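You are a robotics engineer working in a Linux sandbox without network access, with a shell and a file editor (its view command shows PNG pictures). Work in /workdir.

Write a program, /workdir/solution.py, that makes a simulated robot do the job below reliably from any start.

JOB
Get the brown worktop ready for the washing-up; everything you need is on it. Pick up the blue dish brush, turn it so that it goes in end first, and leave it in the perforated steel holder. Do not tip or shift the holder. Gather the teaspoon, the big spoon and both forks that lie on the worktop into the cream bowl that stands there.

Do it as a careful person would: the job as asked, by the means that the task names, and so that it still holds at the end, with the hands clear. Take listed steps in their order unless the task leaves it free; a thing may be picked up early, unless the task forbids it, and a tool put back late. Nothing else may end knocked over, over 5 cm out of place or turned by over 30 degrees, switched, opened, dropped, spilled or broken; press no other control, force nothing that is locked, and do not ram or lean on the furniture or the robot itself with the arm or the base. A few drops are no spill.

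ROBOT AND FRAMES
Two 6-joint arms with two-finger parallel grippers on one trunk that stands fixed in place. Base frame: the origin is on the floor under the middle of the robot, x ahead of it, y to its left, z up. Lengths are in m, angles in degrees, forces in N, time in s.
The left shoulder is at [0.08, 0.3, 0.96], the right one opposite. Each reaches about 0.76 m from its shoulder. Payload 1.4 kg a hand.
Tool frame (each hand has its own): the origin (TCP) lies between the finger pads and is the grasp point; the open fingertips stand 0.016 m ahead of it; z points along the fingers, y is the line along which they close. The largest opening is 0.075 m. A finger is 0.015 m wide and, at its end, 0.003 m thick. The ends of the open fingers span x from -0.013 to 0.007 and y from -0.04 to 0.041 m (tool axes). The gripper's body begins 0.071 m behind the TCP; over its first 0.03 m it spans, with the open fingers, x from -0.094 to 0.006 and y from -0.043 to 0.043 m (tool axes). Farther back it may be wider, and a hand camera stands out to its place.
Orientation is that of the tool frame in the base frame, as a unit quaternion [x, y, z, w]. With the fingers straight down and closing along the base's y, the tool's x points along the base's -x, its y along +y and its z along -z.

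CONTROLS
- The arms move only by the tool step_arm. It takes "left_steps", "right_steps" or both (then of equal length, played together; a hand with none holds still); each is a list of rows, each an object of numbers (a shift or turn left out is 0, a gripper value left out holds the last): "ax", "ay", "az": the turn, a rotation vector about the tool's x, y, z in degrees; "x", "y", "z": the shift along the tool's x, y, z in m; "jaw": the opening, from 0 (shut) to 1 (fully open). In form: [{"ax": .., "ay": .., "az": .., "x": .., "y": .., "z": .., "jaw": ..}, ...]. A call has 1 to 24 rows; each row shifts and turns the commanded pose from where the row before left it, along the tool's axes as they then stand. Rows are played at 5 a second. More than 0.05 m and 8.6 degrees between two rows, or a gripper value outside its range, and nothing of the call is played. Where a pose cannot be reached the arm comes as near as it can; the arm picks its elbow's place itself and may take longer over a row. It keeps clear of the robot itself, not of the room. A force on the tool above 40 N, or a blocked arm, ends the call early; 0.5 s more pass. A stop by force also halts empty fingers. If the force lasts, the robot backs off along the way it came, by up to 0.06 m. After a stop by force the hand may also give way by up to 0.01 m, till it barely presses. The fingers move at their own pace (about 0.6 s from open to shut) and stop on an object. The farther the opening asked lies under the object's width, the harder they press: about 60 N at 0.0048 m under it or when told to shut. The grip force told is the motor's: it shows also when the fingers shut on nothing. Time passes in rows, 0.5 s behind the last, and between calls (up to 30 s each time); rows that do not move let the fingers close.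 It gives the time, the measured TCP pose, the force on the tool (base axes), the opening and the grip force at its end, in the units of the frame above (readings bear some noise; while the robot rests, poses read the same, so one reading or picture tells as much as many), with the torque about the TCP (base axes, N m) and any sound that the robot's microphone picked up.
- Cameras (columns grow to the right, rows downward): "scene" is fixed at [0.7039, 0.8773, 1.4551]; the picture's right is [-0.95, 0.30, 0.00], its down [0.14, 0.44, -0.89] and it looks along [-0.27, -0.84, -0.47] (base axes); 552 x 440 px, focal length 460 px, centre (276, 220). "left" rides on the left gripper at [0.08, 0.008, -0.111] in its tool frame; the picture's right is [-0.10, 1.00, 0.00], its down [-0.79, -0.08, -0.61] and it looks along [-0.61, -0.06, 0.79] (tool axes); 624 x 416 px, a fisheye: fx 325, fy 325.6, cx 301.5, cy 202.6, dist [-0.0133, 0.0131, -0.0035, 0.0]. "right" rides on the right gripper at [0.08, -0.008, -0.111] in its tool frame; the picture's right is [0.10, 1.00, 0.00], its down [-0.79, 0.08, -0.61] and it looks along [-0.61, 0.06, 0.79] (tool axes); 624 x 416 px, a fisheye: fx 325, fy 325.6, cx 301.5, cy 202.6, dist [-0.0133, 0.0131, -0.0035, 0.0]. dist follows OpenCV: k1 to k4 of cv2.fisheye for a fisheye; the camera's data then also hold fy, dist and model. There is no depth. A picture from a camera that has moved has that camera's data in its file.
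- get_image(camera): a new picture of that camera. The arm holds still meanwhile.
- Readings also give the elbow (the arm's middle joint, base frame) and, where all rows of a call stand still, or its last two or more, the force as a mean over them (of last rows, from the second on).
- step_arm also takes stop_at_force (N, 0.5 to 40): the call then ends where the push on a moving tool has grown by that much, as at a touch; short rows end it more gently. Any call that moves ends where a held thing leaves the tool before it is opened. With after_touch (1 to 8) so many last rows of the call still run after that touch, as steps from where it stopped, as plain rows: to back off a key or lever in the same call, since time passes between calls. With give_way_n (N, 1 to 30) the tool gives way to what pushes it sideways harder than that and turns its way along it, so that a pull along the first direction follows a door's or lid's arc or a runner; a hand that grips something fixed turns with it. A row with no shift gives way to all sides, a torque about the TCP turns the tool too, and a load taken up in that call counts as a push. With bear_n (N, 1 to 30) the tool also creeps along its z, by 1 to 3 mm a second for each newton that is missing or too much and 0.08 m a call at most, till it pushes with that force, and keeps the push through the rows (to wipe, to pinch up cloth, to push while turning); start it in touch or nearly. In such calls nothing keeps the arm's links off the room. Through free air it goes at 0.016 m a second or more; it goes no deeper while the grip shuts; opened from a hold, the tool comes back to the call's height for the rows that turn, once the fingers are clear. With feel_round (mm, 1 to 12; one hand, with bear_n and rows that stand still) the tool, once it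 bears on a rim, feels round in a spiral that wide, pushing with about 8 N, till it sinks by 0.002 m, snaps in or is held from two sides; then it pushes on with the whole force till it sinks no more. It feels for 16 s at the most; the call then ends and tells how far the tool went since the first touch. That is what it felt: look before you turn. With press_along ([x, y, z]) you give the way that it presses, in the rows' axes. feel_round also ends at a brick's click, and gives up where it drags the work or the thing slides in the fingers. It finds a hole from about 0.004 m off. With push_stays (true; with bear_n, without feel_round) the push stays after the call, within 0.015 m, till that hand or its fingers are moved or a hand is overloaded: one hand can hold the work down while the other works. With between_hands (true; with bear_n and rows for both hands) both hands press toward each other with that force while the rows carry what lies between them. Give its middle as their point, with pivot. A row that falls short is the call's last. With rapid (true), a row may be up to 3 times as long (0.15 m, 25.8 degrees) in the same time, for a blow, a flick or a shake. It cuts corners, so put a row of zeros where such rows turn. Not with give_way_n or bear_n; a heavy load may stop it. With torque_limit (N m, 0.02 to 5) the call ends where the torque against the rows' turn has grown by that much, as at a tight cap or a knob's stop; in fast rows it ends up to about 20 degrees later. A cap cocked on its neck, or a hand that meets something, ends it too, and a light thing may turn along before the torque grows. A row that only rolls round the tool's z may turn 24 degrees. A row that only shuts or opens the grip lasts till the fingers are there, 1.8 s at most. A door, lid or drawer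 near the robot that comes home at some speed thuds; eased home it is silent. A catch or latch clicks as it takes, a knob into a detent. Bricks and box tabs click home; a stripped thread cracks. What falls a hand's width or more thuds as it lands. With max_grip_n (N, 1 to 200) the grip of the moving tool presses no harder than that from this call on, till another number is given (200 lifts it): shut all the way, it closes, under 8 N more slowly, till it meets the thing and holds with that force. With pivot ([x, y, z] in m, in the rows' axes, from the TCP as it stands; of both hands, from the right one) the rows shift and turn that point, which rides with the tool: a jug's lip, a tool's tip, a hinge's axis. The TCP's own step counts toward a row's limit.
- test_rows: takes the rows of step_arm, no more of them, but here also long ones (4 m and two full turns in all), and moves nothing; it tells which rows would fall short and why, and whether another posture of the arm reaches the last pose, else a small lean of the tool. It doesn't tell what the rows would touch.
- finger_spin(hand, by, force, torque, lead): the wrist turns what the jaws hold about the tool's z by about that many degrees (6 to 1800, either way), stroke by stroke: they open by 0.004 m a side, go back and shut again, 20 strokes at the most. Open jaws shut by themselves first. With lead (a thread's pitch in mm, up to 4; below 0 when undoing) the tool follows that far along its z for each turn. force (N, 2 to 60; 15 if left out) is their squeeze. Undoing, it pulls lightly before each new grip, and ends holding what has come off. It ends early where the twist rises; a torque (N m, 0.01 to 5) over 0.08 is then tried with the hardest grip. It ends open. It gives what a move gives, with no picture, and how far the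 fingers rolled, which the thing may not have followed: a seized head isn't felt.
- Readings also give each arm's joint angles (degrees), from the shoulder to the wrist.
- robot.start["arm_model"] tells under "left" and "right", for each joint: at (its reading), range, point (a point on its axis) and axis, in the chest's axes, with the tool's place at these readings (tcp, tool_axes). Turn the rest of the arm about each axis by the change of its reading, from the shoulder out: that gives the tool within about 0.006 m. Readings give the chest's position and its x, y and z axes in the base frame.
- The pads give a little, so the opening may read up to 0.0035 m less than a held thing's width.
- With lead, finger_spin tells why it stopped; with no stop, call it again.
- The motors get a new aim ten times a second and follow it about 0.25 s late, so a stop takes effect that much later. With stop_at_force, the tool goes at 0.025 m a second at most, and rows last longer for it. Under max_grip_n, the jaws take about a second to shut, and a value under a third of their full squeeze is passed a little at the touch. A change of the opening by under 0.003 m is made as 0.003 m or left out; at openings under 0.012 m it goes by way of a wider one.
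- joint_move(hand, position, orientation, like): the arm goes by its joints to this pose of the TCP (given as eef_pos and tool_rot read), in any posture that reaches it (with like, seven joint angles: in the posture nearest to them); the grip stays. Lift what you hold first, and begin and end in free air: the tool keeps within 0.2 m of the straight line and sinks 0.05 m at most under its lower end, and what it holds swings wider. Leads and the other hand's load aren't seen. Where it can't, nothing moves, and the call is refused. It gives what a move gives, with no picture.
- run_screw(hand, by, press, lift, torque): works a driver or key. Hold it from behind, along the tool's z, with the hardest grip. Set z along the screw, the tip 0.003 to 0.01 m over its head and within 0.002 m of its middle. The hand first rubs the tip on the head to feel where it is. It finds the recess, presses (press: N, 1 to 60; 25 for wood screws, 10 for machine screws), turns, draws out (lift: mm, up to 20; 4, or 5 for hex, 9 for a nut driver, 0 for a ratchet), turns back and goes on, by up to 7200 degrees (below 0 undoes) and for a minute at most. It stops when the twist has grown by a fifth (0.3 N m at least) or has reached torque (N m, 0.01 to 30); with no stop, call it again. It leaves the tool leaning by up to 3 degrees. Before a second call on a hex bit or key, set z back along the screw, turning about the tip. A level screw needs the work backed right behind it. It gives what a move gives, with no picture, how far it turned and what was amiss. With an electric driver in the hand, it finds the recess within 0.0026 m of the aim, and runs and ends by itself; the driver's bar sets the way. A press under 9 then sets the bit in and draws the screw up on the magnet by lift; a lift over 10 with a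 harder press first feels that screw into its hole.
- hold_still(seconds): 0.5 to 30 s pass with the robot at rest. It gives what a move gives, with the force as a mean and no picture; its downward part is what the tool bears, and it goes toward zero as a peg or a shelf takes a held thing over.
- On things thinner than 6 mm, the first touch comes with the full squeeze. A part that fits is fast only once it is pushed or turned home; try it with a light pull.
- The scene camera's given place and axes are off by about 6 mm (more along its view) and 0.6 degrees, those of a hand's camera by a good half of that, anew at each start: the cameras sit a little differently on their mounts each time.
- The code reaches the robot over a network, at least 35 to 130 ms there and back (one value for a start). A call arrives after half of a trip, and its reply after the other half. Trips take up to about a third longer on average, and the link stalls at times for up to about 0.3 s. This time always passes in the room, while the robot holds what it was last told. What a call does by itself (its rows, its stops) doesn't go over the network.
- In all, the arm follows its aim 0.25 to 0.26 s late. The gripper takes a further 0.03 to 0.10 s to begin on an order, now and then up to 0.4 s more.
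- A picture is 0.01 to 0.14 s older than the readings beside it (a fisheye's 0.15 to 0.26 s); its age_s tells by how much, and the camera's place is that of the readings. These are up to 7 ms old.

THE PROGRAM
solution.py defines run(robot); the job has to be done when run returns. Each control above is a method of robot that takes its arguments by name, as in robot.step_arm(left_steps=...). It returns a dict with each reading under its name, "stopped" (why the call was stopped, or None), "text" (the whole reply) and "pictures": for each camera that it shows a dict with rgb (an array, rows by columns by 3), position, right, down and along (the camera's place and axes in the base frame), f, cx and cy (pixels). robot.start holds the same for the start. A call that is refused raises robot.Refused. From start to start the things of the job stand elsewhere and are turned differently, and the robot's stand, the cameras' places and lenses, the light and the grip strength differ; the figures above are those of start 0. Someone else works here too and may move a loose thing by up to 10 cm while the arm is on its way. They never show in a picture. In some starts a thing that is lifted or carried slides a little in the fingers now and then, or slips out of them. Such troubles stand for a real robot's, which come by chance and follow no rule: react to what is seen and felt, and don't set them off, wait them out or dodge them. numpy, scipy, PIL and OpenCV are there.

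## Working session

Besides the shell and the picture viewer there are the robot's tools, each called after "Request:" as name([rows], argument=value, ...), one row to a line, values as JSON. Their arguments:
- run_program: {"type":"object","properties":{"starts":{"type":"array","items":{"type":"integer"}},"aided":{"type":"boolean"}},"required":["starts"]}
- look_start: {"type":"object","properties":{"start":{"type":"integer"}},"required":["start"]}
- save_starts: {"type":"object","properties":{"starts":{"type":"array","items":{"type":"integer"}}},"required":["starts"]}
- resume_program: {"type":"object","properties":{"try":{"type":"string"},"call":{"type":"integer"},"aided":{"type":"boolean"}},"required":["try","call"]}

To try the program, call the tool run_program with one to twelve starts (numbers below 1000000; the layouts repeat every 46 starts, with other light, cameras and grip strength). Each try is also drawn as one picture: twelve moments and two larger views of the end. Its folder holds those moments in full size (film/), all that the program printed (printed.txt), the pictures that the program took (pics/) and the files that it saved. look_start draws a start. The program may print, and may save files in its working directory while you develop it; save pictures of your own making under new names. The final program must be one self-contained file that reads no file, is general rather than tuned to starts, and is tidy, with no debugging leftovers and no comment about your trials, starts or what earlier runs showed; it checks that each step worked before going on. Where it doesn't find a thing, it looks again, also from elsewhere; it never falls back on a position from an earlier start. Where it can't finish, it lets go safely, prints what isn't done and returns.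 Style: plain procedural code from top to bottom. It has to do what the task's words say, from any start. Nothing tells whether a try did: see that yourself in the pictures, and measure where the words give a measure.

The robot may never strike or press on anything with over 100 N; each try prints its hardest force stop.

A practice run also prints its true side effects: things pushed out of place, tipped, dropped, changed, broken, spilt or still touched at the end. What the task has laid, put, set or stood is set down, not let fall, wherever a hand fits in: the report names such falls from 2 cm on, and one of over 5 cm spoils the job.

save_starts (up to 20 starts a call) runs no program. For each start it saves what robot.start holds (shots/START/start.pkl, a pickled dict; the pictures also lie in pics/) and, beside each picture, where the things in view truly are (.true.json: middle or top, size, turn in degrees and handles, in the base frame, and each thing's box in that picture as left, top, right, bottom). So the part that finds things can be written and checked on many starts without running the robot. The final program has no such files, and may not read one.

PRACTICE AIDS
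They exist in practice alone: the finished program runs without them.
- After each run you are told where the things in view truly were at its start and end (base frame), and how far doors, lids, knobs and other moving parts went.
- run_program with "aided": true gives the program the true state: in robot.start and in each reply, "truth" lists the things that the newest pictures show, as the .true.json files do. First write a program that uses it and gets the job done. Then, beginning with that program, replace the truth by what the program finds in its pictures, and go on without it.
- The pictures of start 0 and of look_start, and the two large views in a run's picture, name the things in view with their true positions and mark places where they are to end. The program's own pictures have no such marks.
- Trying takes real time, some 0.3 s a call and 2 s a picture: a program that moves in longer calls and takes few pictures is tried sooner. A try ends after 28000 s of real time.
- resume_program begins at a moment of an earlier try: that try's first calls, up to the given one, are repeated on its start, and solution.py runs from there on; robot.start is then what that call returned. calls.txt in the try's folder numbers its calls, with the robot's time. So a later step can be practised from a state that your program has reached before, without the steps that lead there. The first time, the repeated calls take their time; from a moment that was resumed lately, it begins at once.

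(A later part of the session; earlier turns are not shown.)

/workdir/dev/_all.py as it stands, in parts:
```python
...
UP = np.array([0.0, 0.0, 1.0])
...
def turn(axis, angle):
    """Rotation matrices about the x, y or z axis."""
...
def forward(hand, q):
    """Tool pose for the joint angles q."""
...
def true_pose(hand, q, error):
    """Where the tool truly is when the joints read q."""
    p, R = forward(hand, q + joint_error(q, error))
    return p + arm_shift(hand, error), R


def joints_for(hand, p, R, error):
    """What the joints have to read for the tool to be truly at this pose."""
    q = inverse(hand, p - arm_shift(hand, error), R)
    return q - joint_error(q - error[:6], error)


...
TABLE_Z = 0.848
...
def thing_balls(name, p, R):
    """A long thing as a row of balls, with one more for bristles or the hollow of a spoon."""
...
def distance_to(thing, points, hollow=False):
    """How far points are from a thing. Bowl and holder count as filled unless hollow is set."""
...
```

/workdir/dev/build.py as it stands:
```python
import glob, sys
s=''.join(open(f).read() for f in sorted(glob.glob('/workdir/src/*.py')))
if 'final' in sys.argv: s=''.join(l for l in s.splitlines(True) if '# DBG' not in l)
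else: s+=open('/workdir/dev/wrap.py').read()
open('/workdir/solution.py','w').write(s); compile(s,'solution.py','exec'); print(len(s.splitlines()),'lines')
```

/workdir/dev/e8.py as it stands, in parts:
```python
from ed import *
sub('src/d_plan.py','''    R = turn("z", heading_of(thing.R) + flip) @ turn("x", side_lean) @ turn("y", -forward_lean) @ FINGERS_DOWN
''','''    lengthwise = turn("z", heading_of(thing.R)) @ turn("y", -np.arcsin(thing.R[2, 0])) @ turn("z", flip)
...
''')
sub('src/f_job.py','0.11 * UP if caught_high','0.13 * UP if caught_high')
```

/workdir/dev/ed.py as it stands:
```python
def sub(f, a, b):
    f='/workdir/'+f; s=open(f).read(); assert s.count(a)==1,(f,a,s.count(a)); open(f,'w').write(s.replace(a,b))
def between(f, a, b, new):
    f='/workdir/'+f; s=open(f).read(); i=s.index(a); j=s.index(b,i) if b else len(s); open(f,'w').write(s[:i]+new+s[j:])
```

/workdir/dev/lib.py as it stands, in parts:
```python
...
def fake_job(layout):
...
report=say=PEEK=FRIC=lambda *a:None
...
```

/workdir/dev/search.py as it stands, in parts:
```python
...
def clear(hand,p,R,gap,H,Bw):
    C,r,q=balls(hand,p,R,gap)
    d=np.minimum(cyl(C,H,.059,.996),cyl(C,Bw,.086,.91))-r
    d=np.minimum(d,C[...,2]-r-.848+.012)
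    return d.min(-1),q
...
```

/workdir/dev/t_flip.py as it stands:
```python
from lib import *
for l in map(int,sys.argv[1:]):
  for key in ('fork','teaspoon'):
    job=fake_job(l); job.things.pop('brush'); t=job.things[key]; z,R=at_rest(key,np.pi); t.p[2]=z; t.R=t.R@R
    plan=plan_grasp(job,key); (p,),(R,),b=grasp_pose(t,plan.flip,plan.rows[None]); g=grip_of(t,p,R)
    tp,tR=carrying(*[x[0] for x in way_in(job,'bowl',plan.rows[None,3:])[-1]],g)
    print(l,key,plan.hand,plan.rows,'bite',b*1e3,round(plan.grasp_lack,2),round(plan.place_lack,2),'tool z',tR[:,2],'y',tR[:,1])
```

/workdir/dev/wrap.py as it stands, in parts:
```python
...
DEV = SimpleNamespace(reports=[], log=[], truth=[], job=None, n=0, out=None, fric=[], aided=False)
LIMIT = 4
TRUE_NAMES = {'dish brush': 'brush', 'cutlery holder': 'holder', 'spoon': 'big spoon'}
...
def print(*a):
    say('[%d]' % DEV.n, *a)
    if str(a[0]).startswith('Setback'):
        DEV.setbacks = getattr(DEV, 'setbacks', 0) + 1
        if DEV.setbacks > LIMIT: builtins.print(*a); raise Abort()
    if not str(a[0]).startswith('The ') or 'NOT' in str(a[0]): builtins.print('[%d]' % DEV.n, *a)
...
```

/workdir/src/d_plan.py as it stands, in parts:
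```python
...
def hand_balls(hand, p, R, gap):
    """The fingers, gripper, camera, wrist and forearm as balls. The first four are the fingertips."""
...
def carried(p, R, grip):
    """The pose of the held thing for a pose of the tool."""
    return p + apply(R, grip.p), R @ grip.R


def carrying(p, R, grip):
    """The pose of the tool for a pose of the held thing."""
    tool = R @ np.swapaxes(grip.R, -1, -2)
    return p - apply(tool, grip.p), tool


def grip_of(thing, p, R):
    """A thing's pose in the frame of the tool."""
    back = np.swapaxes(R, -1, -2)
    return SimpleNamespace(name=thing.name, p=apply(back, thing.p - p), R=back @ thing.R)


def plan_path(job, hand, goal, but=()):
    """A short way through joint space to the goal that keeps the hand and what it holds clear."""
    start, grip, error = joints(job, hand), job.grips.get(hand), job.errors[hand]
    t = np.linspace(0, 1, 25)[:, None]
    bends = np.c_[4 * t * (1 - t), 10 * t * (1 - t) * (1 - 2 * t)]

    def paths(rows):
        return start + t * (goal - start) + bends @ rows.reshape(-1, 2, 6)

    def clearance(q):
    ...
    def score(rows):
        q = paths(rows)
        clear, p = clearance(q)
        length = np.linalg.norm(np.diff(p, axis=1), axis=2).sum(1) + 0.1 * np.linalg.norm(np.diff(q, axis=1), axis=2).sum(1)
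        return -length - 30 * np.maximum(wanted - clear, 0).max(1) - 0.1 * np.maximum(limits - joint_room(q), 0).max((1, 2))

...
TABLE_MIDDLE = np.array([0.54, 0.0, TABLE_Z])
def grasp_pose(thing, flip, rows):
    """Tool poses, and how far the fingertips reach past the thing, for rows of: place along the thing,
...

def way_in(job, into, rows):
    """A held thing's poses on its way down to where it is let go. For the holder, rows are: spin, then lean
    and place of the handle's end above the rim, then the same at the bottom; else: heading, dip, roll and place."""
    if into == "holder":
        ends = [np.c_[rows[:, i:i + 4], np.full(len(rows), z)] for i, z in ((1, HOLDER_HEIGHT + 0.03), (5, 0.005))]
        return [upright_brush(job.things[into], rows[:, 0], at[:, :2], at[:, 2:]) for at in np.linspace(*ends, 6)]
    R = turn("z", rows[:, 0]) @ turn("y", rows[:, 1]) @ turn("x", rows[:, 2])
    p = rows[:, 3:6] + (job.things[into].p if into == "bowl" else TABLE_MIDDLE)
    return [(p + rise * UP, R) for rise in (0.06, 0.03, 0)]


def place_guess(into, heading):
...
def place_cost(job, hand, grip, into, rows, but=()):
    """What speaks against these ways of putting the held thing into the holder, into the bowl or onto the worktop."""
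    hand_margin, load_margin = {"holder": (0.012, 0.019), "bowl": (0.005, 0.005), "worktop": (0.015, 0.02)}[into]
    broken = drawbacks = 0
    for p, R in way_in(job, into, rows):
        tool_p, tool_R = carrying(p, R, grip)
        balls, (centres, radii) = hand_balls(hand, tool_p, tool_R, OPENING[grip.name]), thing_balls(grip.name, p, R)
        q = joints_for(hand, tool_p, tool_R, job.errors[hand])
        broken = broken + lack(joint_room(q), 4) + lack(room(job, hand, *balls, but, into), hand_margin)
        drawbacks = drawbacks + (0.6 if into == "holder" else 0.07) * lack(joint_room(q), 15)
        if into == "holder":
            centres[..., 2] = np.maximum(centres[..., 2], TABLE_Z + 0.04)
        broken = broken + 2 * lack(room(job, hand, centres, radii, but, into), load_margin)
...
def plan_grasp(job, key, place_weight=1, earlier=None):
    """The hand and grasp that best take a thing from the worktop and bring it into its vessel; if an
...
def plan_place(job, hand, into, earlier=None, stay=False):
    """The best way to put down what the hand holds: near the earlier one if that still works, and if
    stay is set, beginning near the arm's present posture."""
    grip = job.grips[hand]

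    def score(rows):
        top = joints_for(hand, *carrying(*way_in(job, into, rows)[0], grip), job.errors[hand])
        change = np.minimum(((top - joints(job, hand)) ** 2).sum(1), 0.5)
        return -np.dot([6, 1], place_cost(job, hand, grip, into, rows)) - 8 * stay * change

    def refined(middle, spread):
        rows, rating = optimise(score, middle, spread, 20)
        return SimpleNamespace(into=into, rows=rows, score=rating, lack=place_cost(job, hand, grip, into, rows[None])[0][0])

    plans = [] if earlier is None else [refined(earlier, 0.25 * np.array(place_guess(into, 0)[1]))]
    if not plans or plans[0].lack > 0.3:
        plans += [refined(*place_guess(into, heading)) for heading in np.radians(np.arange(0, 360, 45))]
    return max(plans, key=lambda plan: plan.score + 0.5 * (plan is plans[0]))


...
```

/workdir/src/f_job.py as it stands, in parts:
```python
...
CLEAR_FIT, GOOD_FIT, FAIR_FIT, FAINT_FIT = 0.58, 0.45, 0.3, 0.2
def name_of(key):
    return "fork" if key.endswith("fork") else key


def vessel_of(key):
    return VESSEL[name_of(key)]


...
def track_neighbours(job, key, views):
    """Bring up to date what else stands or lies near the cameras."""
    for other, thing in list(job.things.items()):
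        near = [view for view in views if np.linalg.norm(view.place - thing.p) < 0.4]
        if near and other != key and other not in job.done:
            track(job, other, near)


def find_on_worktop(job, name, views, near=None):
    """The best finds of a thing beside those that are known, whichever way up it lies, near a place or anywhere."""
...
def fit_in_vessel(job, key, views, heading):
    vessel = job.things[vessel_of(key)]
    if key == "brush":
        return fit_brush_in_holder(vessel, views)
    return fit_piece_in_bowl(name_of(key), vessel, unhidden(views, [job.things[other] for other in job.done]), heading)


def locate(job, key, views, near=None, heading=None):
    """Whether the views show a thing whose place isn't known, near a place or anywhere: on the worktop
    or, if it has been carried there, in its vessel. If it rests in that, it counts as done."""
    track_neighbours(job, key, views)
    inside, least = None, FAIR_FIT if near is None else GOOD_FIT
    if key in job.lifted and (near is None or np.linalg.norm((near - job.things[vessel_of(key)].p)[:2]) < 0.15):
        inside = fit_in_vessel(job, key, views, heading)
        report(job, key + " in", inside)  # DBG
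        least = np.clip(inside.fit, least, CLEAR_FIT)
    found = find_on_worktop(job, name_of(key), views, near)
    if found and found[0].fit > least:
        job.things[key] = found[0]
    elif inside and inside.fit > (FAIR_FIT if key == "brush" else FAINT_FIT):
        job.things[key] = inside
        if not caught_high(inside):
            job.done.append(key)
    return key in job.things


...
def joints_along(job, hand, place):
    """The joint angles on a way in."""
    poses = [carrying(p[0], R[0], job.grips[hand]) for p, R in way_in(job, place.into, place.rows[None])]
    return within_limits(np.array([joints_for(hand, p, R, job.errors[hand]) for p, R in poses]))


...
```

```bash
cd /workdir/dev && python3 - <<'E'
from ed import *
sub('src/d_plan.py','def way_in(job, into, rows):','def way_in(job, grip, into, rows):')
sub('src/d_plan.py','''    R = turn("z", rows[:, 0]) @ turn("y", rows[:, 1]) @ turn("x", rows[:, 2])
    p = rows[:, 3:6] + (job.things[into].p if into == "bowl" else TABLE_MIDDLE)
    return [(p + rise * UP, R) for rise in (0.06, 0.03, 0)]
''','''    p = rows[:, 3:6] + (job.things[into].p if into == "bowl" else TABLE_MIDDLE)
    roll = rows[:, 2] + np.arctan2(-grip.R[..., 2, 1], -grip.R[..., 2, 2])
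    return [(p + 0.042 * ahead * UP, turn("z", rows[:, 0]) @ turn("y", (1 - ahead) * rows[:, 1]) @ turn("x", roll)) for ahead in (1, 0.5, 0)]
''')
sub('src/d_plan.py','for p, R in way_in(job, into, rows):','for p, R in way_in(job, grip, into, rows):')
sub('src/d_plan.py','carrying(*way_in(job, into, rows)[0], grip)','carrying(*way_in(job, grip, into, rows)[0], grip)')
sub('src/f_job.py','''    poses = [carrying(p[0], R[0], job.grips[hand]) for p, R in way_in(job, place.into, place.rows[None])]
''','''    grip = job.grips[hand]
    poses = [carrying(p[0], R[0], grip) for p, R in way_in(job, grip, place.into, place.rows[None])]
''')
sub('src/d_plan.py','''        return -length - 30 *''','''        too_high = p[..., 2].max(1) - p[:, [0, -1], 2].max(1) if grip else 0
        return -length - 3 * too_high - 30 *''')
sub('src/d_plan.py','that keeps the hand and what it holds clear."""','that keeps the hand clear, and what it holds clear and low."""')
between('src/f_job.py','def locate(','    found = find_on_worktop(job, name_of(key), views, near)','''def locate(job, key, views, near=None, heading=None):
    """Whether the views show a thing whose place isn't known, near a place or anywhere: on the worktop or, if it has
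    been carried there, in its vessel, where it counts as done. heading is given if it has been set down in that."""
    track_neighbours(job, key, views)
    inside, least = None, FAIR_FIT if near is None else GOOD_FIT
    if key in job.lifted and np.linalg.norm((job.last_places[key] - job.things[vessel_of(key)].p)[:2]) < 0.15:
        inside = fit_in_vessel(job, key, views, heading)
        report(job, key + " in", inside)  # DBG
        least = np.clip(inside.fit, least, GOOD_FIT if heading is None else CLEAR_FIT)
''')
E
sed -i "s/way_in(job,'bowl'/way_in(job,g,'bowl'/" t_flip.py; python3 t_flip.py 3 9
cat > t_carry.py <<'E'
from lib import *
for l in list(range(0,46,3))[int(sys.argv[1]):int(sys.argv[2])]:
    job=fake_job(l); job.things.pop('brush'); s=f'{l:2d} '
    for key in ('teaspoon','big spoon','fork','other fork'):
        now=dict(job.now); t=job.things[key]; plan=plan_grasp(job,key); h=plan.hand; (p,),(R,),b=grasp_pose(t,plan.flip,plan.rows[None]); g=job.grips[h]=grip_of(job.things.pop(key),p,R)
        pp,RR=forward(h,joints_for(h,p+.03*UP-.01*R[:,2],R,job.errors[h])); job.now.update({h+'_eef_pos':pp,h+'_tool_rot':Rotation.from_matrix(RR).as_quat(),h+'_finger_gap':.005})
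        place=plan_place(job,h,'bowl',plan.rows[3:]); way=joints_along(job,h,place)
        try:
            q=plan_path(job,h,way[0]); P,Rr=true_pose(h,q,job.errors[h]); tp,tR=carried(P,Rr,g); c,r=thing_balls(t.name,tp,tR); hb=hand_balls(h,P,Rr,.005)
            cl=np.minimum((distance_to(job.things['bowl'],c)-r).min(1),(distance_to(job.things['bowl'],hb[0])-hb[1]).min(1))
            s+=f'| {plan.grasp_lack:.1f} {place.lack:.1f} al{plan.rows[0]*1e3:3.0f} rel{place.rows[5]*1e3:3.0f} max{(tp[:,2].max()-TABLE_Z)*1e3:4.0f} end{cl[-1]*1e3:3.0f} min{cl.min()*1e3:3.0f} '
        except Setback as e: s+='| NO WAY '
        job.grips.clear(); job.now=now
    print(s,flush=True)
E
time bash par.sh t_carry.py 0 8 16
```

```text
3 fork left [ 0.01  0.72  0.    2.59  0.15  0.07  0.02 -0.01  0.07] bite [-4.22] 0.09 0.0 tool z [ 0.62 -0.45 -0.64] y [ 0.53  0.84 -0.07]
3 teaspoon right [-0.01 -0.09  0.   -1.25  0.21  0.21 -0.01  0.01  0.05] bite [0.59] 0.0 0.0 tool z [ 0.11  0.34 -0.93] y [0.94 0.27 0.2 ]
9 fork left [-0.01  0.1   0.32  4.31  0.14  0.15  0.01  0.03  0.07] bite [-4.35] 0.12 0.0 tool z [ 0.23  0.16 -0.96] y [-0.9   0.4  -0.15]
9 teaspoon right [ 0.    0.12  0.   -0.82  0.21  0.24 -0.01  0.01  0.05] bite [0.8] 0.0 0.0 tool z [-0.04  0.4  -0.92] y [-0.74 -0.62 -0.24]
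 0 | 0.0 0.0 al  7 rel 48 max 107 end 21 min 21 | 0.0 0.0 al 11 rel 59 max 102 end 30 min 30 | 0.0 0.0 al  8 rel 64 max 106 end 32 min 30 | 0.0 0.0 al  3 rel 64 max 108 end 32 min 30 
 3 | 0.0 0.0 al  3 rel 48 max 110 end 21 min 21 | 0.0 0.0 al 12 rel 59 max 106 end 30 min 30 | 0.0 0.0 al  8 rel 64 max 106 end 32 min 30 | 0.0 0.0 al  4 rel 64 max 106 end 32 min 30 
 6 | 0.0 0.0 al  8 rel 48 max 104 end 21 min 21 | 0.0 0.0 al 14 rel 59 max 101 end 30 min 30 | 0.0 0.0 al  4 rel 64 max 106 end 32 min 30 | 0.0 0.0 al  9 rel 64 max 106 end 32 min 30 
 9 | 0.0 0.0 al  8 rel 48 max 115 end 21 min 21 | 0.0 0.0 al 13 rel 59 max 102 end 30 min 30 | 0.0 0.0 al  4 rel 64 max 106 end 32 min 30 | 0.0 0.0 al -0 rel 64 max 106 end 32 min 30 
12 | 0.0 0.0 al  7 rel 48 max 108 end 21 min 21 | 0.0 0.0 al 13 rel 59 max 101 end 30 min 30 | 0.0 0.0 al  4 rel 64 max 106 end 32 min 30 | 0.0 0.0 al  3 rel 64 max 108 end 32 min 30 
15 | 0.0 0.0 al 11 rel 48 max 110 end 21 min 21 | 0.0 0.0 al 10 rel 59 max 101 end 30 min 30 | 0.0 0.0 al  9 rel 64 max 106 end 32 min 30 | 0.0 0.0 al  0 rel 65 max 107 end 32 min 30 
18 | 0.0 0.0 al  8 rel 48 max 105 end 21 min 21 | 0.0 0.0 al 13 rel 59 max 101 end 30 min 30 | 0.0 0.0 al  6 rel 64 max 106 end 32 min 30 | 0.0 0.0 al  4 rel 64 max 107 end 32 min 30 
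21 | 0.0 0.0 al  9 rel 48 max 112 end 21 min 21 | 0.0 0.0 al  8 rel 59 max 102 end 31 min 30 | 0.0 0.0 al  3 rel 64 max 106 end 32 min 30 | 0.0 0.0 al -2 rel 64 max 106 end 32 min 30 
24 | 0.0 0.0 al 10 rel 48 max 111 end 21 min 21 | 0.0 0.0 al  7 rel 59 max 104 end 30 min 30 | 0.0 0.0 al  9 rel 64 max 106 end 32 min 30 | 0.0 0.0 al  9 rel 64 max 106 end 32 min 30 
27 | 0.0 0.0 al  6 rel 48 max 103 end 21 min 21 | 0.0 0.0 al 12 rel 59 max 101 end 30 min 30 | 0.0 0.0 al  9 rel 64 max 107 end 32 min 30 | 0.0 0.0 al  8 rel 64 max 106 end 32 min 30 
30 | 0.0 0.0 al  8 rel 48 max 106 end 21 min 21 | 0.0 0.0 al  7 rel 59 max 101 end 30 min 27 | 0.0 0.0 al  4 rel 64 max 106 end 32 min 30 | 0.0 0.0 al  1 rel 64 max 106 end 32 min 31 
33 | 0.0 0.0 al 10 rel 48 max 111 end 21 min 21 | 0.0 0.0 al  9 rel 59 max 101 end 30 min 30 | 0.0 0.0 al  9 rel 64 max 106 end 32 min 30 | 0.0 0.0 al  1 rel 64 max 106 end 32 min 30 
36 | 0.0 0.0 al  9 rel 48 max 112 end 21 min 21 | 0.0 0.0 al  9 rel 59 max 101 end 30 min 30 | 0.0 0.0 al  9 rel 64 max 106 end 32 min 30 | 0.0 0.0 al  2 rel 64 max 107 end 32 min 30 
39 | 0.0 0.0 al  8 rel 48 max 105 end 21 min 21 | 0.0 0.0 al 10 rel 59 max 102 end 30 min 30 | 0.0 0.0 al  6 rel 64 max 107 end 32 min 30 | 0.0 0.0 al -0 rel 64 max 106 end 32 min 30 
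42 | 0.0 0.0 al 11 rel 48 max 106 end 21 min 21 | 0.0 0.0 al 10 rel 59 max 106 end 30 min 30 | 0.0 0.0 al  5 rel 64 max 106 end 32 min 30 | 0.0 0.0 al  5 rel 64 max 106 end 32 min 30 
45 | 0.0 0.0 al 11 rel 48 max 105 end 21 min 21 | 0.0 0.0 al 10 rel 59 max 101 end 30 min 30 | 0.0 0.0 al  7 rel 64 max 106 end 32 min 30 | 0.0 0.0 al  5 rel 64 max 106 end 32 min 30 
real	2m7.691s
user	4m10.522s
sys	0m1.012s
```

```bash
cd /workdir && sed -i 's/^LIMIT = 4/LIMIT = 7/' dev/wrap.py && python3 dev/build.py && export OMP_NUM_THREADS=1 && (python3 dev/mock.py 8 slip:fork:12 > /tmp/m1 2>&1 & python3 dev/mock.py 9 slip:teaspoon:16 move:bowl:0.03:0.05 > /tmp/m2 2>&1; wait); tail -n 8 /tmp/m1 /tmp/m2
```

```text
1511 lines
==> /tmp/m1 <==
[173] EVENT ['slip', 'fork', '12']
[174] Setback: the first fork isn't in the fingers.
[253] calls 253 real 95 s cpu 94
[253] {'brush': 30, 'teaspoon': 7, 'big spoon': 23, 'fork': 27, 'fork2': 20}

==> /tmp/m2 <==
[111] EVENT ['slip', 'teaspoon', '16']
[112] Setback: the teaspoon isn't in the fingers.
[128] EVENT ['move', 'bowl', '0.03', '0.05']
[254] calls 254 real 95 s cpu 94
[254] {'brush': 30, 'teaspoon': 8, 'big spoon': 20, 'fork': 18, 'fork2': 24}
```

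Request:
run_program(starts=[126,146,147,150,154,157,158,163,165,167,169,171])

```text
start 126: the program ran to its end; ended at 480 s after 255 calls; force stops 0; side effects: none; picture: runs/019_start126/film.png
truly, at the start (base frame, m): dish brush middle [0.603, -0.408, 0.868], turned -3.0 degrees; cutlery holder top [0.667, -0.23, 0.852], turned -95.0 degrees; teaspoon middle [0.421, -0.243, 0.855], turned 151.0 degrees; bowl top [0.546, -0.059, 0.863], turned 175.0 degrees; spoon middle [0.47, -0.335, 0.857], turned 0.0 degrees; fork middle [0.518, 0.072, 0.859], turned 176.0 degrees; fork middle [0.624, 0.184, 0.859], turned 179.0 degrees; salt shaker middle [0.717, 0.39, 0.892], turned -90.0 degrees; cutlery drawer middle [0.54, 0.274, 0.564], slid to 0.0 (shut 0.0, open 0.3); bowl middle [0.546, -0.059, 0.879], turned 175.0 degrees; bowl middle [0.468, -0.021, 0.6], turned -90.0 degrees
truly, at the end (base frame, m): dish brush middle [0.695, -0.226, 0.954], turned 3.0 degrees; teaspoon middle [0.548, -0.051, 0.892], turned -145.0 degrees; bowl top [0.545, -0.058, 0.863], turned 175.0 degrees; spoon middle [0.504, -0.073, 0.899], turned 11.0 degrees; fork middle [0.559, -0.079, 0.907], turned 138.0 degrees; fork middle [0.547, -0.082, 0.909], turned 112.0 degrees; sliding worktop middle [0.547, -0.16, 0.837], slid to 0.0 (shut 0.0, open 0.305)
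truly, parts that move: cutlery drawer slides from 0 (shut) to 300 (open) mm: 0 at the start, 0 to 0 on the way, 0 at the end; sliding worktop slides from 0 (shut) to 305 (open) mm: 0 at the start, 0 to 0 on the way, 0 at the end; narrow seat headrest slides from 0 (shut) to 60 (open) mm: -0 at the start, -0 to -0 on the way, -0 at the end; passenger headrest slides from 0 (shut) to 60 (open) mm: -0 at the start, -0 to -0 on the way, -0 at the end; plate drawer slides from 0 (shut) to 300 (open) mm: 0 at the start, 0 to 0 on the way, 0 at the end
[255] calls 255 real 824 s cpu 96

start 146: the program ran to its end; ended at 477 s after 262 calls; force stops 0; side effects: none; picture: runs/019_start146/film.png
truly, at the start (base frame, m): dish brush middle [0.5, -0.31, 0.868], turned 0.0 degrees; cutlery holder top [0.662, -0.087, 0.852], turned -9.0 degrees; teaspoon middle [0.416, -0.184, 0.855], turned 7.0 degrees; bowl top [0.424, 0.042, 0.863], turned 72.0 degrees; spoon middle [0.463, -0.245, 0.857], turned 4.0 degrees; fork middle [0.519, 0.21, 0.859], turned 4.0 degrees; fork middle [0.478, 0.379, 0.859], turned -139.0 degrees; bowl middle [0.424, 0.042, 0.879], turned 72.0 degrees; salt shaker middle [0.64, 0.447, 0.892], turned -90.0 degrees; sliding worktop middle [0.547, -0.06, 0.837], slid to 0.0 (shut 0.0, open 0.305); cutlery holder middle [0.662, -0.087, 0.922], turned -9.0 degrees; cutlery drawer middle [0.54, 0.374, 0.564], slid to 0.0 (shut 0.0, open 0.3)
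truly, at the end (base frame, m): dish brush middle [0.686, -0.076, 0.954], turned 15.0 degrees; teaspoon middle [0.412, 0.039, 0.892], turned -23.0 degrees; bowl top [0.424, 0.042, 0.863], turned 73.0 degrees; spoon middle [0.388, 0.029, 0.899], turned 30.0 degrees; fork middle [0.416, 0.066, 0.908], turned -87.0 degrees; fork middle [0.438, 0.044, 0.916], turned -178.0 degrees; salt shaker middle [0.64, 0.447, 0.892], turned -90.0 degrees; bowl middle [0.424, 0.042, 0.879], turned 73.0 degrees
truly, parts that move: sliding worktop slides from 0 (shut) to 305 (open) mm: 0 at the start, 0 to 0 on the way, 0 at the end; cutlery drawer slides from 0 (shut) to 300 (open) mm: 0 at the start, 0 to 0 on the way, 0 at the end; passenger headrest slides from 0 (shut) to 60 (open) mm: -0 at the start, -0 to -0 on the way, -0 at the end; narrow seat headrest slides from 0 (shut) to 60 (open) mm: -0 at the start, -0 to -0 on the way, -0 at the end; plate drawer slides from 0 (shut) to 300 (open) mm: 0 at the start, 0 to 0 on the way, 0 at the end
[210] Setback: the second fork isn't in the fingers.
[262] calls 262 real 825 s cpu 100

start 147: the program ran to its end; ended at 496 s after 269 calls; force stops 0; side effects: none; picture: runs/019_start147/film.png
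truly, at the start (base frame, m): dish brush middle [0.5, -0.31, 0.868], turned 0.0 degrees; teaspoon middle [0.413, -0.129, 0.855], turned -121.0 degrees; bowl top [0.46, 0.05, 0.863], turned -90.0 degrees; spoon middle [0.51, -0.246, 0.857], turned -2.0 degrees; fork middle [0.643, 0.156, 0.859], turned 51.0 degrees; fork middle [0.53, 0.384, 0.859], turned 15.0 degrees; bowl middle [0.46, 0.05, 0.879], turned -90.0 degrees; sliding worktop middle [0.547, -0.06, 0.837], slid to 0.0 (shut 0.0, open 0.305); cutlery holder middle [0.67, -0.13, 0.922], turned -113.0 degrees; cutlery drawer middle [0.54, 0.374, 0.564], slid to 0.0 (shut 0.0, open 0.3); salt shaker middle [0.72, 0.49, 0.892], turned -90.0 degrees
truly, at the end (base frame, m): dish brush middle [0.695, -0.117, 0.955], turned 14.0 degrees; teaspoon middle [0.464, 0.061, 0.891], turned -132.0 degrees; bowl top [0.46, 0.05, 0.863], turned -90.0 degrees; spoon middle [0.422, 0.034, 0.899], turned 11.0 degrees; fork middle [0.477, 0.07, 0.908], turned -106.0 degrees; fork middle [0.454, 0.073, 0.91], turned -86.0 degrees; bowl middle [0.46, 0.05, 0.879], turned -90.0 degrees
truly, parts that move: sliding worktop slides from 0 (shut) to 305 (open) mm: 0 at the start, 0 to 0 on the way, 0 at the end; cutlery drawer slides from 0 (shut) to 300 (open) mm: 0 at the start, 0 to 0 on the way, 0 at the end; passenger headrest slides from 0 (shut) to 60 (open) mm: -0 at the start, -0 to -0 on the way, -0 at the end; narrow seat headrest slides from 0 (shut) to 60 (open) mm: -0 at the start, -0 to -0 on the way, -0 at the end; plate drawer slides from 0 (shut) to 300 (open) mm: 0 at the start, 0 to 0 on the way, 0 at the end
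[219] Setback: the second fork isn't in the fingers.
[269] calls 269 real 841 s cpu 100

start 150: the program ran to its end; ended at 478 s after 263 calls; force stops 0; side effects: none; picture: runs/019_start150/film.png
truly, at the start (base frame, m): dish brush middle [0.5, -0.41, 0.868], turned 0.0 degrees; cutlery holder top [0.667, -0.282, 0.852], turned 83.0 degrees; teaspoon middle [0.412, -0.239, 0.855], turned -178.0 degrees; bowl top [0.533, -0.067, 0.863], turned 3.0 degrees; spoon middle [0.477, -0.321, 0.857], turned -171.0 degrees; fork middle [0.515, 0.064, 0.859], turned 2.0 degrees; fork middle [0.41, 0.307, 0.859], turned 5.0 degrees; salt shaker middle [0.581, 0.39, 0.892], turned -90.0 degrees; cutlery drawer middle [0.54, 0.274, 0.564], slid to 0.0 (shut 0.0, open 0.3); bowl middle [0.533, -0.067, 0.879], turned 3.0 degrees; bowl middle [0.468, -0.021, 0.6], turned -90.0 degrees
truly, at the end (base frame, m): dish brush middle [0.693, -0.276, 0.954], turned -5.0 degrees; teaspoon middle [0.539, -0.059, 0.892], turned -156.0 degrees; bowl top [0.533, -0.067, 0.863], turned 3.0 degrees; spoon middle [0.522, -0.033, 0.9], turned -80.0 degrees; fork middle [0.52, -0.043, 0.907], turned -64.0 degrees; fork middle [0.525, -0.044, 0.91], turned -74.0 degrees; salt shaker middle [0.581, 0.39, 0.892], turned -90.0 degrees; sliding worktop middle [0.547, -0.16, 0.837], slid to 0.0 (shut 0.0, open 0.305); cutlery holder middle [0.666, -0.282, 0.922], turned 83.0 degrees
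truly, parts that move: cutlery drawer slides from 0 (shut) to 300 (open) mm: 0 at the start, 0 to 0 on the way, 0 at the end; sliding worktop slides from 0 (shut) to 305 (open) mm: 0 at the start, 0 to 0 on the way, 0 at the end; narrow seat headrest slides from 0 (shut) to 60 (open) mm: -0 at the start, -0 to -0 on the way, -0 at the end; passenger headrest slides from 0 (shut) to 60 (open) mm: -0 at the start, -0 to -0 on the way, -0 at the end; plate drawer slides from 0 (shut) to 300 (open) mm: 0 at the start, 0 to 0 on the way, 0 at the end
[213] Setback: the second fork isn't in the fingers.
[263] calls 263 real 821 s cpu 101

start 154: the program ran to its end; ended at 435 s after 237 calls; force stops 0; side effects: none; picture: runs/019_start154/film.png
truly, at the start (base frame, m): dish brush middle [0.561, -0.293, 0.868], turned -4.0 degrees; cutlery holder top [0.689, -0.034, 0.852], turned -104.0 degrees; teaspoon middle [0.453, -0.123, 0.855], turned -178.0 degrees; bowl top [0.47, 0.059, 0.863], turned 154.0 degrees; spoon middle [0.571, -0.196, 0.857], turned 0.0 degrees; fork middle [0.604, 0.247, 0.859], turned 4.0 degrees; fork middle [0.563, 0.382, 0.859], turned -94.0 degrees; bowl middle [0.47, 0.059, 0.879], turned 154.0 degrees; salt shaker middle [0.655, 0.54, 0.892], turned -90.0 degrees; sliding worktop middle [0.597, -0.01, 0.837], slid to 0.0 (shut 0.0, open 0.305); cutlery drawer middle [0.59, 0.424, 0.564], slid to 0.0 (shut 0.0, open 0.3); cutlery holder middle [0.689, -0.034, 0.922], turned -104.0 degrees; bowl rack middle [0.518, 0.135, 0.552], turned -90.0 degrees
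truly, at the end (base frame, m): dish brush middle [0.704, -0.012, 0.954], turned 40.0 degrees; cutlery holder top [0.689, -0.035, 0.852], turned -103.0 degrees; teaspoon middle [0.471, 0.071, 0.892], turned -132.0 degrees; bowl top [0.47, 0.059, 0.863], turned 154.0 degrees; spoon middle [0.433, 0.042, 0.899], turned 19.0 degrees; fork middle [0.441, 0.061, 0.904], turned -13.0 degrees; fork middle [0.472, 0.082, 0.909], turned -98.0 degrees; bowl middle [0.47, 0.059, 0.879], turned 154.0 degrees
truly, parts that move: sliding worktop slides from 0 (shut) to 305 (open) mm: 0 at the start, 0 to 0 on the way, 0 at the end; cutlery drawer slides from 0 (shut) to 300 (open) mm: 0 at the start, 0 to 0 on the way, 0 at the end; narrow seat headrest slides from 0 (shut) to 60 (open) mm: -0 at the start, -0 to -0 on the way, -0 at the end; passenger headrest slides from 0 (shut) to 60 (open) mm: -0 at the start, -0 to -0 on the way, -0 at the end; plate drawer slides from 0 (shut) to 300 (open) mm: 0 at the start, 0 to 0 on the way, 0 at the end
[237] calls 237 real 749 s cpu 92

start 157: the program ran to its end; ended at 571 s after 322 calls; force stops 0; side effects: none; picture: runs/019_start157/film.png
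truly, at the start (base frame, m): dish brush middle [0.496, -0.49, 0.868], turned -169.0 degrees; cutlery holder top [0.682, -0.237, 0.852], turned 154.0 degrees; teaspoon middle [0.465, -0.288, 0.855], turned 155.0 degrees; bowl top [0.493, -0.134, 0.863], turned -85.0 degrees; spoon middle [0.417, -0.384, 0.857], turned 2.0 degrees; fork middle [0.595, 0.052, 0.859], turned -176.0 degrees; fork middle [0.491, 0.195, 0.859], turned -97.0 degrees; salt shaker middle [0.64, 0.371, 0.892], turned -90.0 degrees; white caddy middle [0.487, 0.285, 0.575], turned -69.0 degrees; cutlery drawer middle [0.54, 0.224, 0.564], slid to 0.0 (shut 0.0, open 0.3); bowl middle [0.493, -0.134, 0.879], turned -85.0 degrees
truly, at the end (base frame, m): dish brush middle [0.664, -0.216, 0.955], turned 112.0 degrees; teaspoon middle [0.499, -0.136, 0.891], turned -175.0 degrees; bowl top [0.493, -0.134, 0.863], turned -84.0 degrees; spoon middle [0.466, -0.164, 0.9], turned 64.0 degrees; fork middle [0.515, -0.156, 0.906], turned 111.0 degrees; fork middle [0.469, -0.119, 0.907], turned -47.0 degrees; bowl middle [0.493, -0.134, 0.879], turned -84.0 degrees; sliding worktop middle [0.547, -0.21, 0.837], slid to 0.0 (shut 0.0, open 0.305); salt shaker middle [0.64, 0.371, 0.892], turned -90.0 degrees
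truly, parts that move: cutlery drawer slides from 0 (shut) to 300 (open) mm: 0 at the start, 0 to 0 on the way, 0 at the end; sliding worktop slides from 0 (shut) to 305 (open) mm: 0 at the start, 0 to 0 on the way, 0 at the end; narrow seat headrest slides from 0 (shut) to 60 (open) mm: -0 at the start, -0 to -0 on the way, -0 at the end; passenger headrest slides from 0 (shut) to 60 (open) mm: -0 at the start, -0 to -0 on the way, -0 at the end; plate drawer slides from 0 (shut) to 300 (open) mm: 0 at the start, 0 to 0 on the way, 0 at the end
[74] Setback: the brush doesn't show where it was.
[138] Setback: the teaspoon isn't in the fingers.
[166] Setback: the teaspoon isn't in the fingers.
[322] calls 322 real 932 s cpu 120

start 158: the program ran to its end; ended at 430 s after 234 calls; force stops 0; side effects: none; picture: runs/019_start158/film.png
truly, at the start (base frame, m): dish brush middle [0.53, -0.451, 0.868], turned -1.0 degrees; cutlery holder top [0.666, -0.255, 0.852], turned -20.0 degrees; teaspoon middle [0.404, -0.267, 0.855], turned -137.0 degrees; bowl top [0.487, -0.049, 0.863], turned -14.0 degrees; spoon middle [0.415, -0.366, 0.857], turned 5.0 degrees; fork middle [0.5, 0.08, 0.859], turned 0.0 degrees; fork middle [0.558, 0.335, 0.859], turned -42.0 degrees; salt shaker middle [0.695, 0.39, 0.892], turned -90.0 degrees; cutlery drawer middle [0.54, 0.274, 0.564], slid to 0.0 (shut 0.0, open 0.3); bowl middle [0.487, -0.049, 0.879], turned -14.0 degrees; bowl middle [0.468, -0.021, 0.6], turned -90.0 degrees
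truly, at the end (base frame, m): dish brush middle [0.689, -0.239, 0.955], turned 12.0 degrees; teaspoon middle [0.465, -0.026, 0.892], turned -94.0 degrees; bowl top [0.487, -0.049, 0.863], turned -14.0 degrees; spoon middle [0.448, -0.031, 0.899], turned -43.0 degrees; fork middle [0.456, -0.055, 0.903], turned 17.0 degrees; fork middle [0.459, -0.041, 0.905], turned -19.0 degrees; sliding worktop middle [0.547, -0.161, 0.837], slid to 0.0002 (shut 0.0, open 0.305); cutlery holder middle [0.666, -0.255, 0.922], turned -20.0 degrees; bowl middle [0.487, -0.049, 0.879], turned -14.0 degrees
truly, parts that move: cutlery drawer slides from 0 (shut) to 300 (open) mm: 0 at the start, 0 to 0 on the way, 0 at the end; sliding worktop slides from 0 (shut) to 305 (open) mm: 0 at the start, 0 to 0.2 on the way, 0.2 at the end; narrow seat headrest slides from 0 (shut) to 60 (open) mm: -0 at the start, -0 to -0 on the way, -0 at the end; passenger headrest slides from 0 (shut) to 60 (open) mm: -0 at the start, -0 to -0 on the way, -0 at the end; plate drawer slides from 0 (shut) to 300 (open) mm: 0 at the start, 0 to 0 on the way, 0 at the end
[234] calls 234 real 736 s cpu 90

start 163: the program ran to its end; ended at 441 s after 242 calls; force stops 0; side effects: none; picture: runs/019_start163/film.png
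truly, at the start (base frame, m): dish brush middle [0.549, -0.437, 0.868], turned -6.0 degrees; cutlery holder top [0.699, -0.217, 0.852], turned -82.0 degrees; teaspoon middle [0.453, -0.243, 0.855], turned 156.0 degrees; bowl top [0.488, -0.066, 0.863], turned 96.0 degrees; spoon middle [0.47, -0.335, 0.857], turned 0.0 degrees; fork middle [0.571, 0.087, 0.859], turned -11.0 degrees; fork middle [0.412, 0.368, 0.859], turned 117.0 degrees; salt shaker middle [0.64, 0.42, 0.892], turned -90.0 degrees; cutlery drawer middle [0.54, 0.274, 0.564], slid to 0.0 (shut 0.0, open 0.3); bowl middle [0.488, -0.066, 0.879], turned 96.0 degrees; bowl middle [0.468, -0.021, 0.6], turned -90.0 degrees
truly, at the end (base frame, m): dish brush middle [0.714, -0.195, 0.955], turned 43.0 degrees; teaspoon middle [0.496, -0.049, 0.89], turned -134.0 degrees; bowl top [0.488, -0.066, 0.863], turned 96.0 degrees; spoon middle [0.449, -0.078, 0.899], turned 8.0 degrees; fork middle [0.478, -0.044, 0.909], turned -87.0 degrees; fork middle [0.508, -0.083, 0.906], turned 137.0 degrees; salt shaker middle [0.64, 0.42, 0.892], turned -90.0 degrees; sliding worktop middle [0.547, -0.16, 0.837], slid to 0.0 (shut 0.0, open 0.305); bowl middle [0.488, -0.066, 0.879], turned 96.0 degrees
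truly, parts that move: cutlery drawer slides from 0 (shut) to 300 (open) mm: 0 at the start, 0 to 0 on the way, 0 at the end; sliding worktop slides from 0 (shut) to 305 (open) mm: 0 at the start, 0 to 0 on the way, 0 at the end; narrow seat headrest slides from 0 (shut) to 60 (open) mm: -0 at the start, -0 to -0 on the way, -0 at the end; passenger headrest slides from 0 (shut) to 60 (open) mm: -0 at the start, -0 to -0 on the way, -0 at the end; cool box lid turns from 0 (shut) to 93 (open) degrees: -0 at the start, -0 to -0 on the way, -0 at the end
[242] calls 242 real 763 s cpu 92

start 165: the program ran to its end; ended at 584 s after 303 calls; force stops 0; side effects: none; picture: runs/019_start165/film.png
truly, at the start (base frame, m): dish brush middle [0.5, -0.36, 0.868], turned 0.0 degrees; cutlery holder top [0.667, -0.247, 0.852], turned 78.0 degrees; teaspoon middle [0.4, -0.154, 0.855], turned -163.0 degrees; bowl top [0.585, -0.003, 0.863], turned 80.0 degrees; spoon middle [0.471, -0.301, 0.857], turned -179.0 degrees; fork middle [0.5, 0.13, 0.859], turned 0.0 degrees; fork middle [0.505, 0.334, 0.859], turned 106.0 degrees; salt shaker middle [0.64, 0.332, 0.892], turned -90.0 degrees; cutlery drawer middle [0.54, 0.324, 0.564], slid to 0.0 (shut 0.0, open 0.3); bowl middle [0.585, -0.003, 0.879], turned 80.0 degrees; bowl middle [0.468, 0.029, 0.6], turned -90.0 degrees; bowl middle [0.468, 0.011, 0.6], turned -91.0 degrees; sliding worktop middle [0.547, -0.11, 0.837], slid to 0.0 (shut 0.0, open 0.305); bowl rack middle [0.468, 0.035, 0.552], turned -90.0 degrees
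truly, at the end (base frame, m): dish brush middle [0.693, -0.241, 0.954], turned 5.0 degrees; teaspoon middle [0.607, -0.018, 0.89], turned 116.0 degrees; bowl top [0.59, -0.007, 0.863], turned 80.0 degrees; spoon middle [0.622, 0.017, 0.898], turned -143.0 degrees; fork middle [0.556, 0.015, 0.914], turned -39.0 degrees; fork middle [0.552, -0.056, 0.912], turned 37.0 degrees; salt shaker middle [0.64, 0.332, 0.892], turned -90.0 degrees; cutlery holder middle [0.668, -0.247, 0.922], turned 78.0 degrees
truly, parts that move: cutlery drawer slides from 0 (shut) to 300 (open) mm: 0 at the start, 0 to 0 on the way, 0 at the end; sliding worktop slides from 0 (shut) to 305 (open) mm: 0 at the start, 0 to 0.1 on the way, 0 at the end; narrow seat headrest slides from 0 (shut) to 60 (open) mm: -0 at the start, -0 to -0 on the way, -0 at the end; passenger headrest slides from 0 (shut) to 60 (open) mm: -0 at the start, -0 to -0 on the way, -0 at the end; plate drawer slides from 0 (shut) to 300 (open) mm: 0 at the start, 0 to 0 on the way, 0 at the end
[210] Setback: the first fork can't be lined up with the bowl.
[303] calls 303 real 1008 s cpu 135

start 167: the program ran to its end; ended at 426 s after 236 calls; force stops 0; side effects: none; picture: runs/019_start167/film.png
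truly, at the start (base frame, m): dish brush middle [0.461, -0.366, 0.868], turned 0.0 degrees; cutlery holder top [0.654, -0.154, 0.852], turned -138.0 degrees; teaspoon middle [0.41, -0.174, 0.855], turned -37.0 degrees; bowl top [0.421, 0.028, 0.863], turned -1.0 degrees; spoon middle [0.47, -0.285, 0.857], turned 0.0 degrees; fork middle [0.535, 0.148, 0.859], turned 3.0 degrees; fork middle [0.62, 0.347, 0.859], turned 105.0 degrees; bowl middle [0.421, 0.028, 0.879], turned -1.0 degrees; salt shaker middle [0.698, 0.44, 0.892], turned -90.0 degrees; cutlery drawer middle [0.54, 0.324, 0.564], slid to 0.0 (shut 0.0, open 0.3); bowl middle [0.468, 0.029, 0.6], turned -90.0 degrees; bowl middle [0.468, 0.011, 0.6], turned -91.0 degrees; sliding worktop middle [0.547, -0.11, 0.837], slid to 0.0 (shut 0.0, open 0.305)
truly, at the end (base frame, m): dish brush middle [0.678, -0.143, 0.955], turned 11.0 degrees; teaspoon middle [0.403, 0.031, 0.892], turned -32.0 degrees; bowl top [0.42, 0.029, 0.863], turned 0.0 degrees; spoon middle [0.391, 0.001, 0.899], turned 48.0 degrees; fork middle [0.388, 0.031, 0.904], turned 3.0 degrees; fork middle [0.396, 0.017, 0.905], turned 28.0 degrees; bowl middle [0.42, 0.029, 0.879], turned 0.0 degrees
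truly, parts that move: cutlery drawer slides from 0 (shut) to 300 (open) mm: 0 at the start, 0 to 0 on the way, 0 at the end; sliding worktop slides from 0 (shut) to 305 (open) mm: 0 at the start, 0 to 0 on the way, 0 at the end; narrow seat headrest slides from 0 (shut) to 60 (open) mm: -0 at the start, -0 to -0 on the way, -0 at the end; passenger headrest slides from 0 (shut) to 60 (open) mm: -0 at the start, -0 to -0 on the way, -0 at the end; plate drawer slides from 0 (shut) to 300 (open) mm: 0 at the start, 0 to 0 on the way, 0 at the end
[236] calls 236 real 742 s cpu 91

start 169: the program ran to its end; ended at 774 s after 407 calls; force stops 0; side effects: none; picture: runs/019_start169/film.png
truly, at the start (base frame, m): dish brush middle [0.529, -0.46, 0.868], turned 7.0 degrees; cutlery holder top [0.672, -0.269, 0.852], turned 88.0 degrees; teaspoon middle [0.465, -0.244, 0.855], turned -47.0 degrees; bowl top [0.479, -0.053, 0.863], turned 64.0 degrees; spoon middle [0.52, -0.385, 0.857], turned 0.0 degrees; fork middle [0.642, -0.031, 0.859], turned 81.0 degrees; fork middle [0.582, 0.301, 0.859], turned -113.0 degrees; white caddy middle [0.537, 0.285, 0.575], turned -69.0 degrees; salt shaker middle [0.746, 0.34, 0.892], turned -90.0 degrees; bowl middle [0.479, -0.053, 0.879], turned 64.0 degrees; cutlery drawer middle [0.59, 0.224, 0.564], slid to 0.0 (shut 0.0, open 0.3)
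truly, at the end (base frame, m): dish brush middle [0.699, -0.271, 0.954], turned -12.0 degrees; teaspoon middle [0.473, -0.069, 0.892], turned 103.0 degrees; bowl top [0.479, -0.054, 0.863], turned 64.0 degrees; spoon middle [0.444, -0.067, 0.899], turned 18.0 degrees; fork middle [0.642, -0.031, 0.859], turned 81.0 degrees; fork middle [0.476, -0.081, 0.906], turned 90.0 degrees; cutlery holder middle [0.673, -0.269, 0.922], turned 88.0 degrees; rosette sticker middle [0.839, -0.294, 1.12], turned -90.0 degrees; sliding worktop middle [0.597, -0.21, 0.837], slid to 0.0 (shut 0.0, open 0.305); passenger headrest middle [0.897, -0.303, 1.1], slid to -0.0 (shut 0.0, open 0.06); bowl middle [0.479, -0.054, 0.879], turned 64.0 degrees
truly, parts that move: cutlery drawer slides from 0 (shut) to 300 (open) mm: 0 at the start, 0 to 0 on the way, 0 at the end; sliding worktop slides from 0 (shut) to 305 (open) mm: 0 at the start, 0 to 0.1 on the way, 0 at the end; narrow seat headrest slides from 0 (shut) to 60 (open) mm: -0 at the start, -0 to -0 on the way, -0 at the end; passenger headrest slides from 0 (shut) to 60 (open) mm: -0 at the start, -0 to -0 on the way, -0 at the end; plate drawer slides from 0 (shut) to 300 (open) mm: 0 at the start, 0 to 0 on the way, 0 at the end
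[78] Setback: the brush isn't in the fingers.
[110] Setback: the brush doesn't go into the holder as it is held.
[237] Setback: the big spoon hasn't come to rest in the bowl.
[256] Setback: the big spoon doesn't show where it was.
[295] Setback: the big spoon doesn't show where it was.
[350] Setback: the first fork hasn't come to rest in the bowl.
[363] Setback: the first fork doesn't show where it was.
Setback: the first fork is nowhere to be seen.
[407] aborted
[407] calls 407 real 1226 s cpu 200

start 171: the program ran to its end; ended at 685 s after 380 calls; force stops 0; side effects: none; picture: runs/019_start171/film.png
truly, at the start (base frame, m): dish brush middle [0.565, -0.402, 0.868], turned 3.0 degrees; cutlery holder top [0.717, -0.242, 0.852], turned -170.0 degrees; teaspoon middle [0.497, -0.165, 0.855], turned -147.0 degrees; bowl top [0.478, 0.017, 0.863], turned -107.0 degrees; spoon middle [0.514, -0.282, 0.857], turned 1.0 degrees; fork middle [0.642, 0.105, 0.859], turned 78.0 degrees; fork middle [0.521, 0.337, 0.859], turned -132.0 degrees; salt shaker middle [0.637, 0.44, 0.892], turned -90.0 degrees; bowl middle [0.478, 0.017, 0.879], turned -107.0 degrees; cutlery drawer middle [0.59, 0.324, 0.564], slid to 0.0 (shut 0.0, open 0.3); bowl middle [0.518, 0.029, 0.6], turned -90.0 degrees; bowl middle [0.518, 0.011, 0.6], turned -91.0 degrees
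truly, at the end (base frame, m): dish brush middle [0.72, -0.264, 0.954], turned -72.0 degrees; cutlery holder top [0.714, -0.239, 0.852], turned -168.0 degrees; teaspoon middle [0.457, 0.025, 0.891], turned -48.0 degrees; bowl top [0.477, 0.018, 0.863], turned -108.0 degrees; spoon middle [0.439, 0.003, 0.899], turned 25.0 degrees; fork middle [0.653, 0.102, 0.859], turned 86.0 degrees; fork middle [0.462, -0.009, 0.904], turned 61.0 degrees; bowl middle [0.477, 0.018, 0.879], turned -108.0 degrees; sliding worktop middle [0.597, -0.111, 0.837], slid to 0.0001 (shut 0.0, open 0.305); bowl middle [0.518, 0.029, 0.6], turned -90.0 degrees; bowl middle [0.518, 0.011, 0.6], turned -91.0 degrees; plate middle [0.55, -0.05, 0.58], turned -90.0 degrees; narrow seat headrest middle [0.898, 0.183, 1.091], slid to -0.0 (shut 0.0, open 0.06); plate middle [0.55, -0.06, 0.58], turned -90.0 degrees; cutlery holder middle [0.714, -0.239, 0.922], turned -168.0 degrees; plate middle [0.55, -0.069, 0.58], turned -90.0 degrees
truly, parts that move: cutlery drawer slides from 0 (shut) to 300 (open) mm: 0 at the start, 0 to 0 on the way, 0 at the end; sliding worktop slides from 0 (shut) to 305 (open) mm: 0 at the start, 0 to 0.1 on the way, 0.1 at the end; narrow seat headrest slides from 0 (shut) to 60 (open) mm: -0 at the start, -0 to -0 on the way, -0 at the end; passenger headrest slides from 0 (shut) to 60 (open) mm: -0 at the start, -0 to -0 on the way, -0 at the end; plate drawer slides from 0 (shut) to 300 (open) mm: 0 at the start, 0 to 0 on the way, 0 at the end
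[140] Setback: the teaspoon hasn't come to rest in the bowl.
[155] Setback: the teaspoon isn't in the fingers.
[199] Setback: the big spoon hasn't come to rest in the bowl.
[231] Setback: the big spoon doesn't stay in its place.
[265] Setback: the big spoon doesn't stay in its place.
[290] Setback: the big spoon isn't in the fingers.
[318] Setback: the first fork isn't in the fingers.
Setback: the second fork isn't in the fingers.
[380] aborted
[380] calls 380 real 1062 s cpu 167
```

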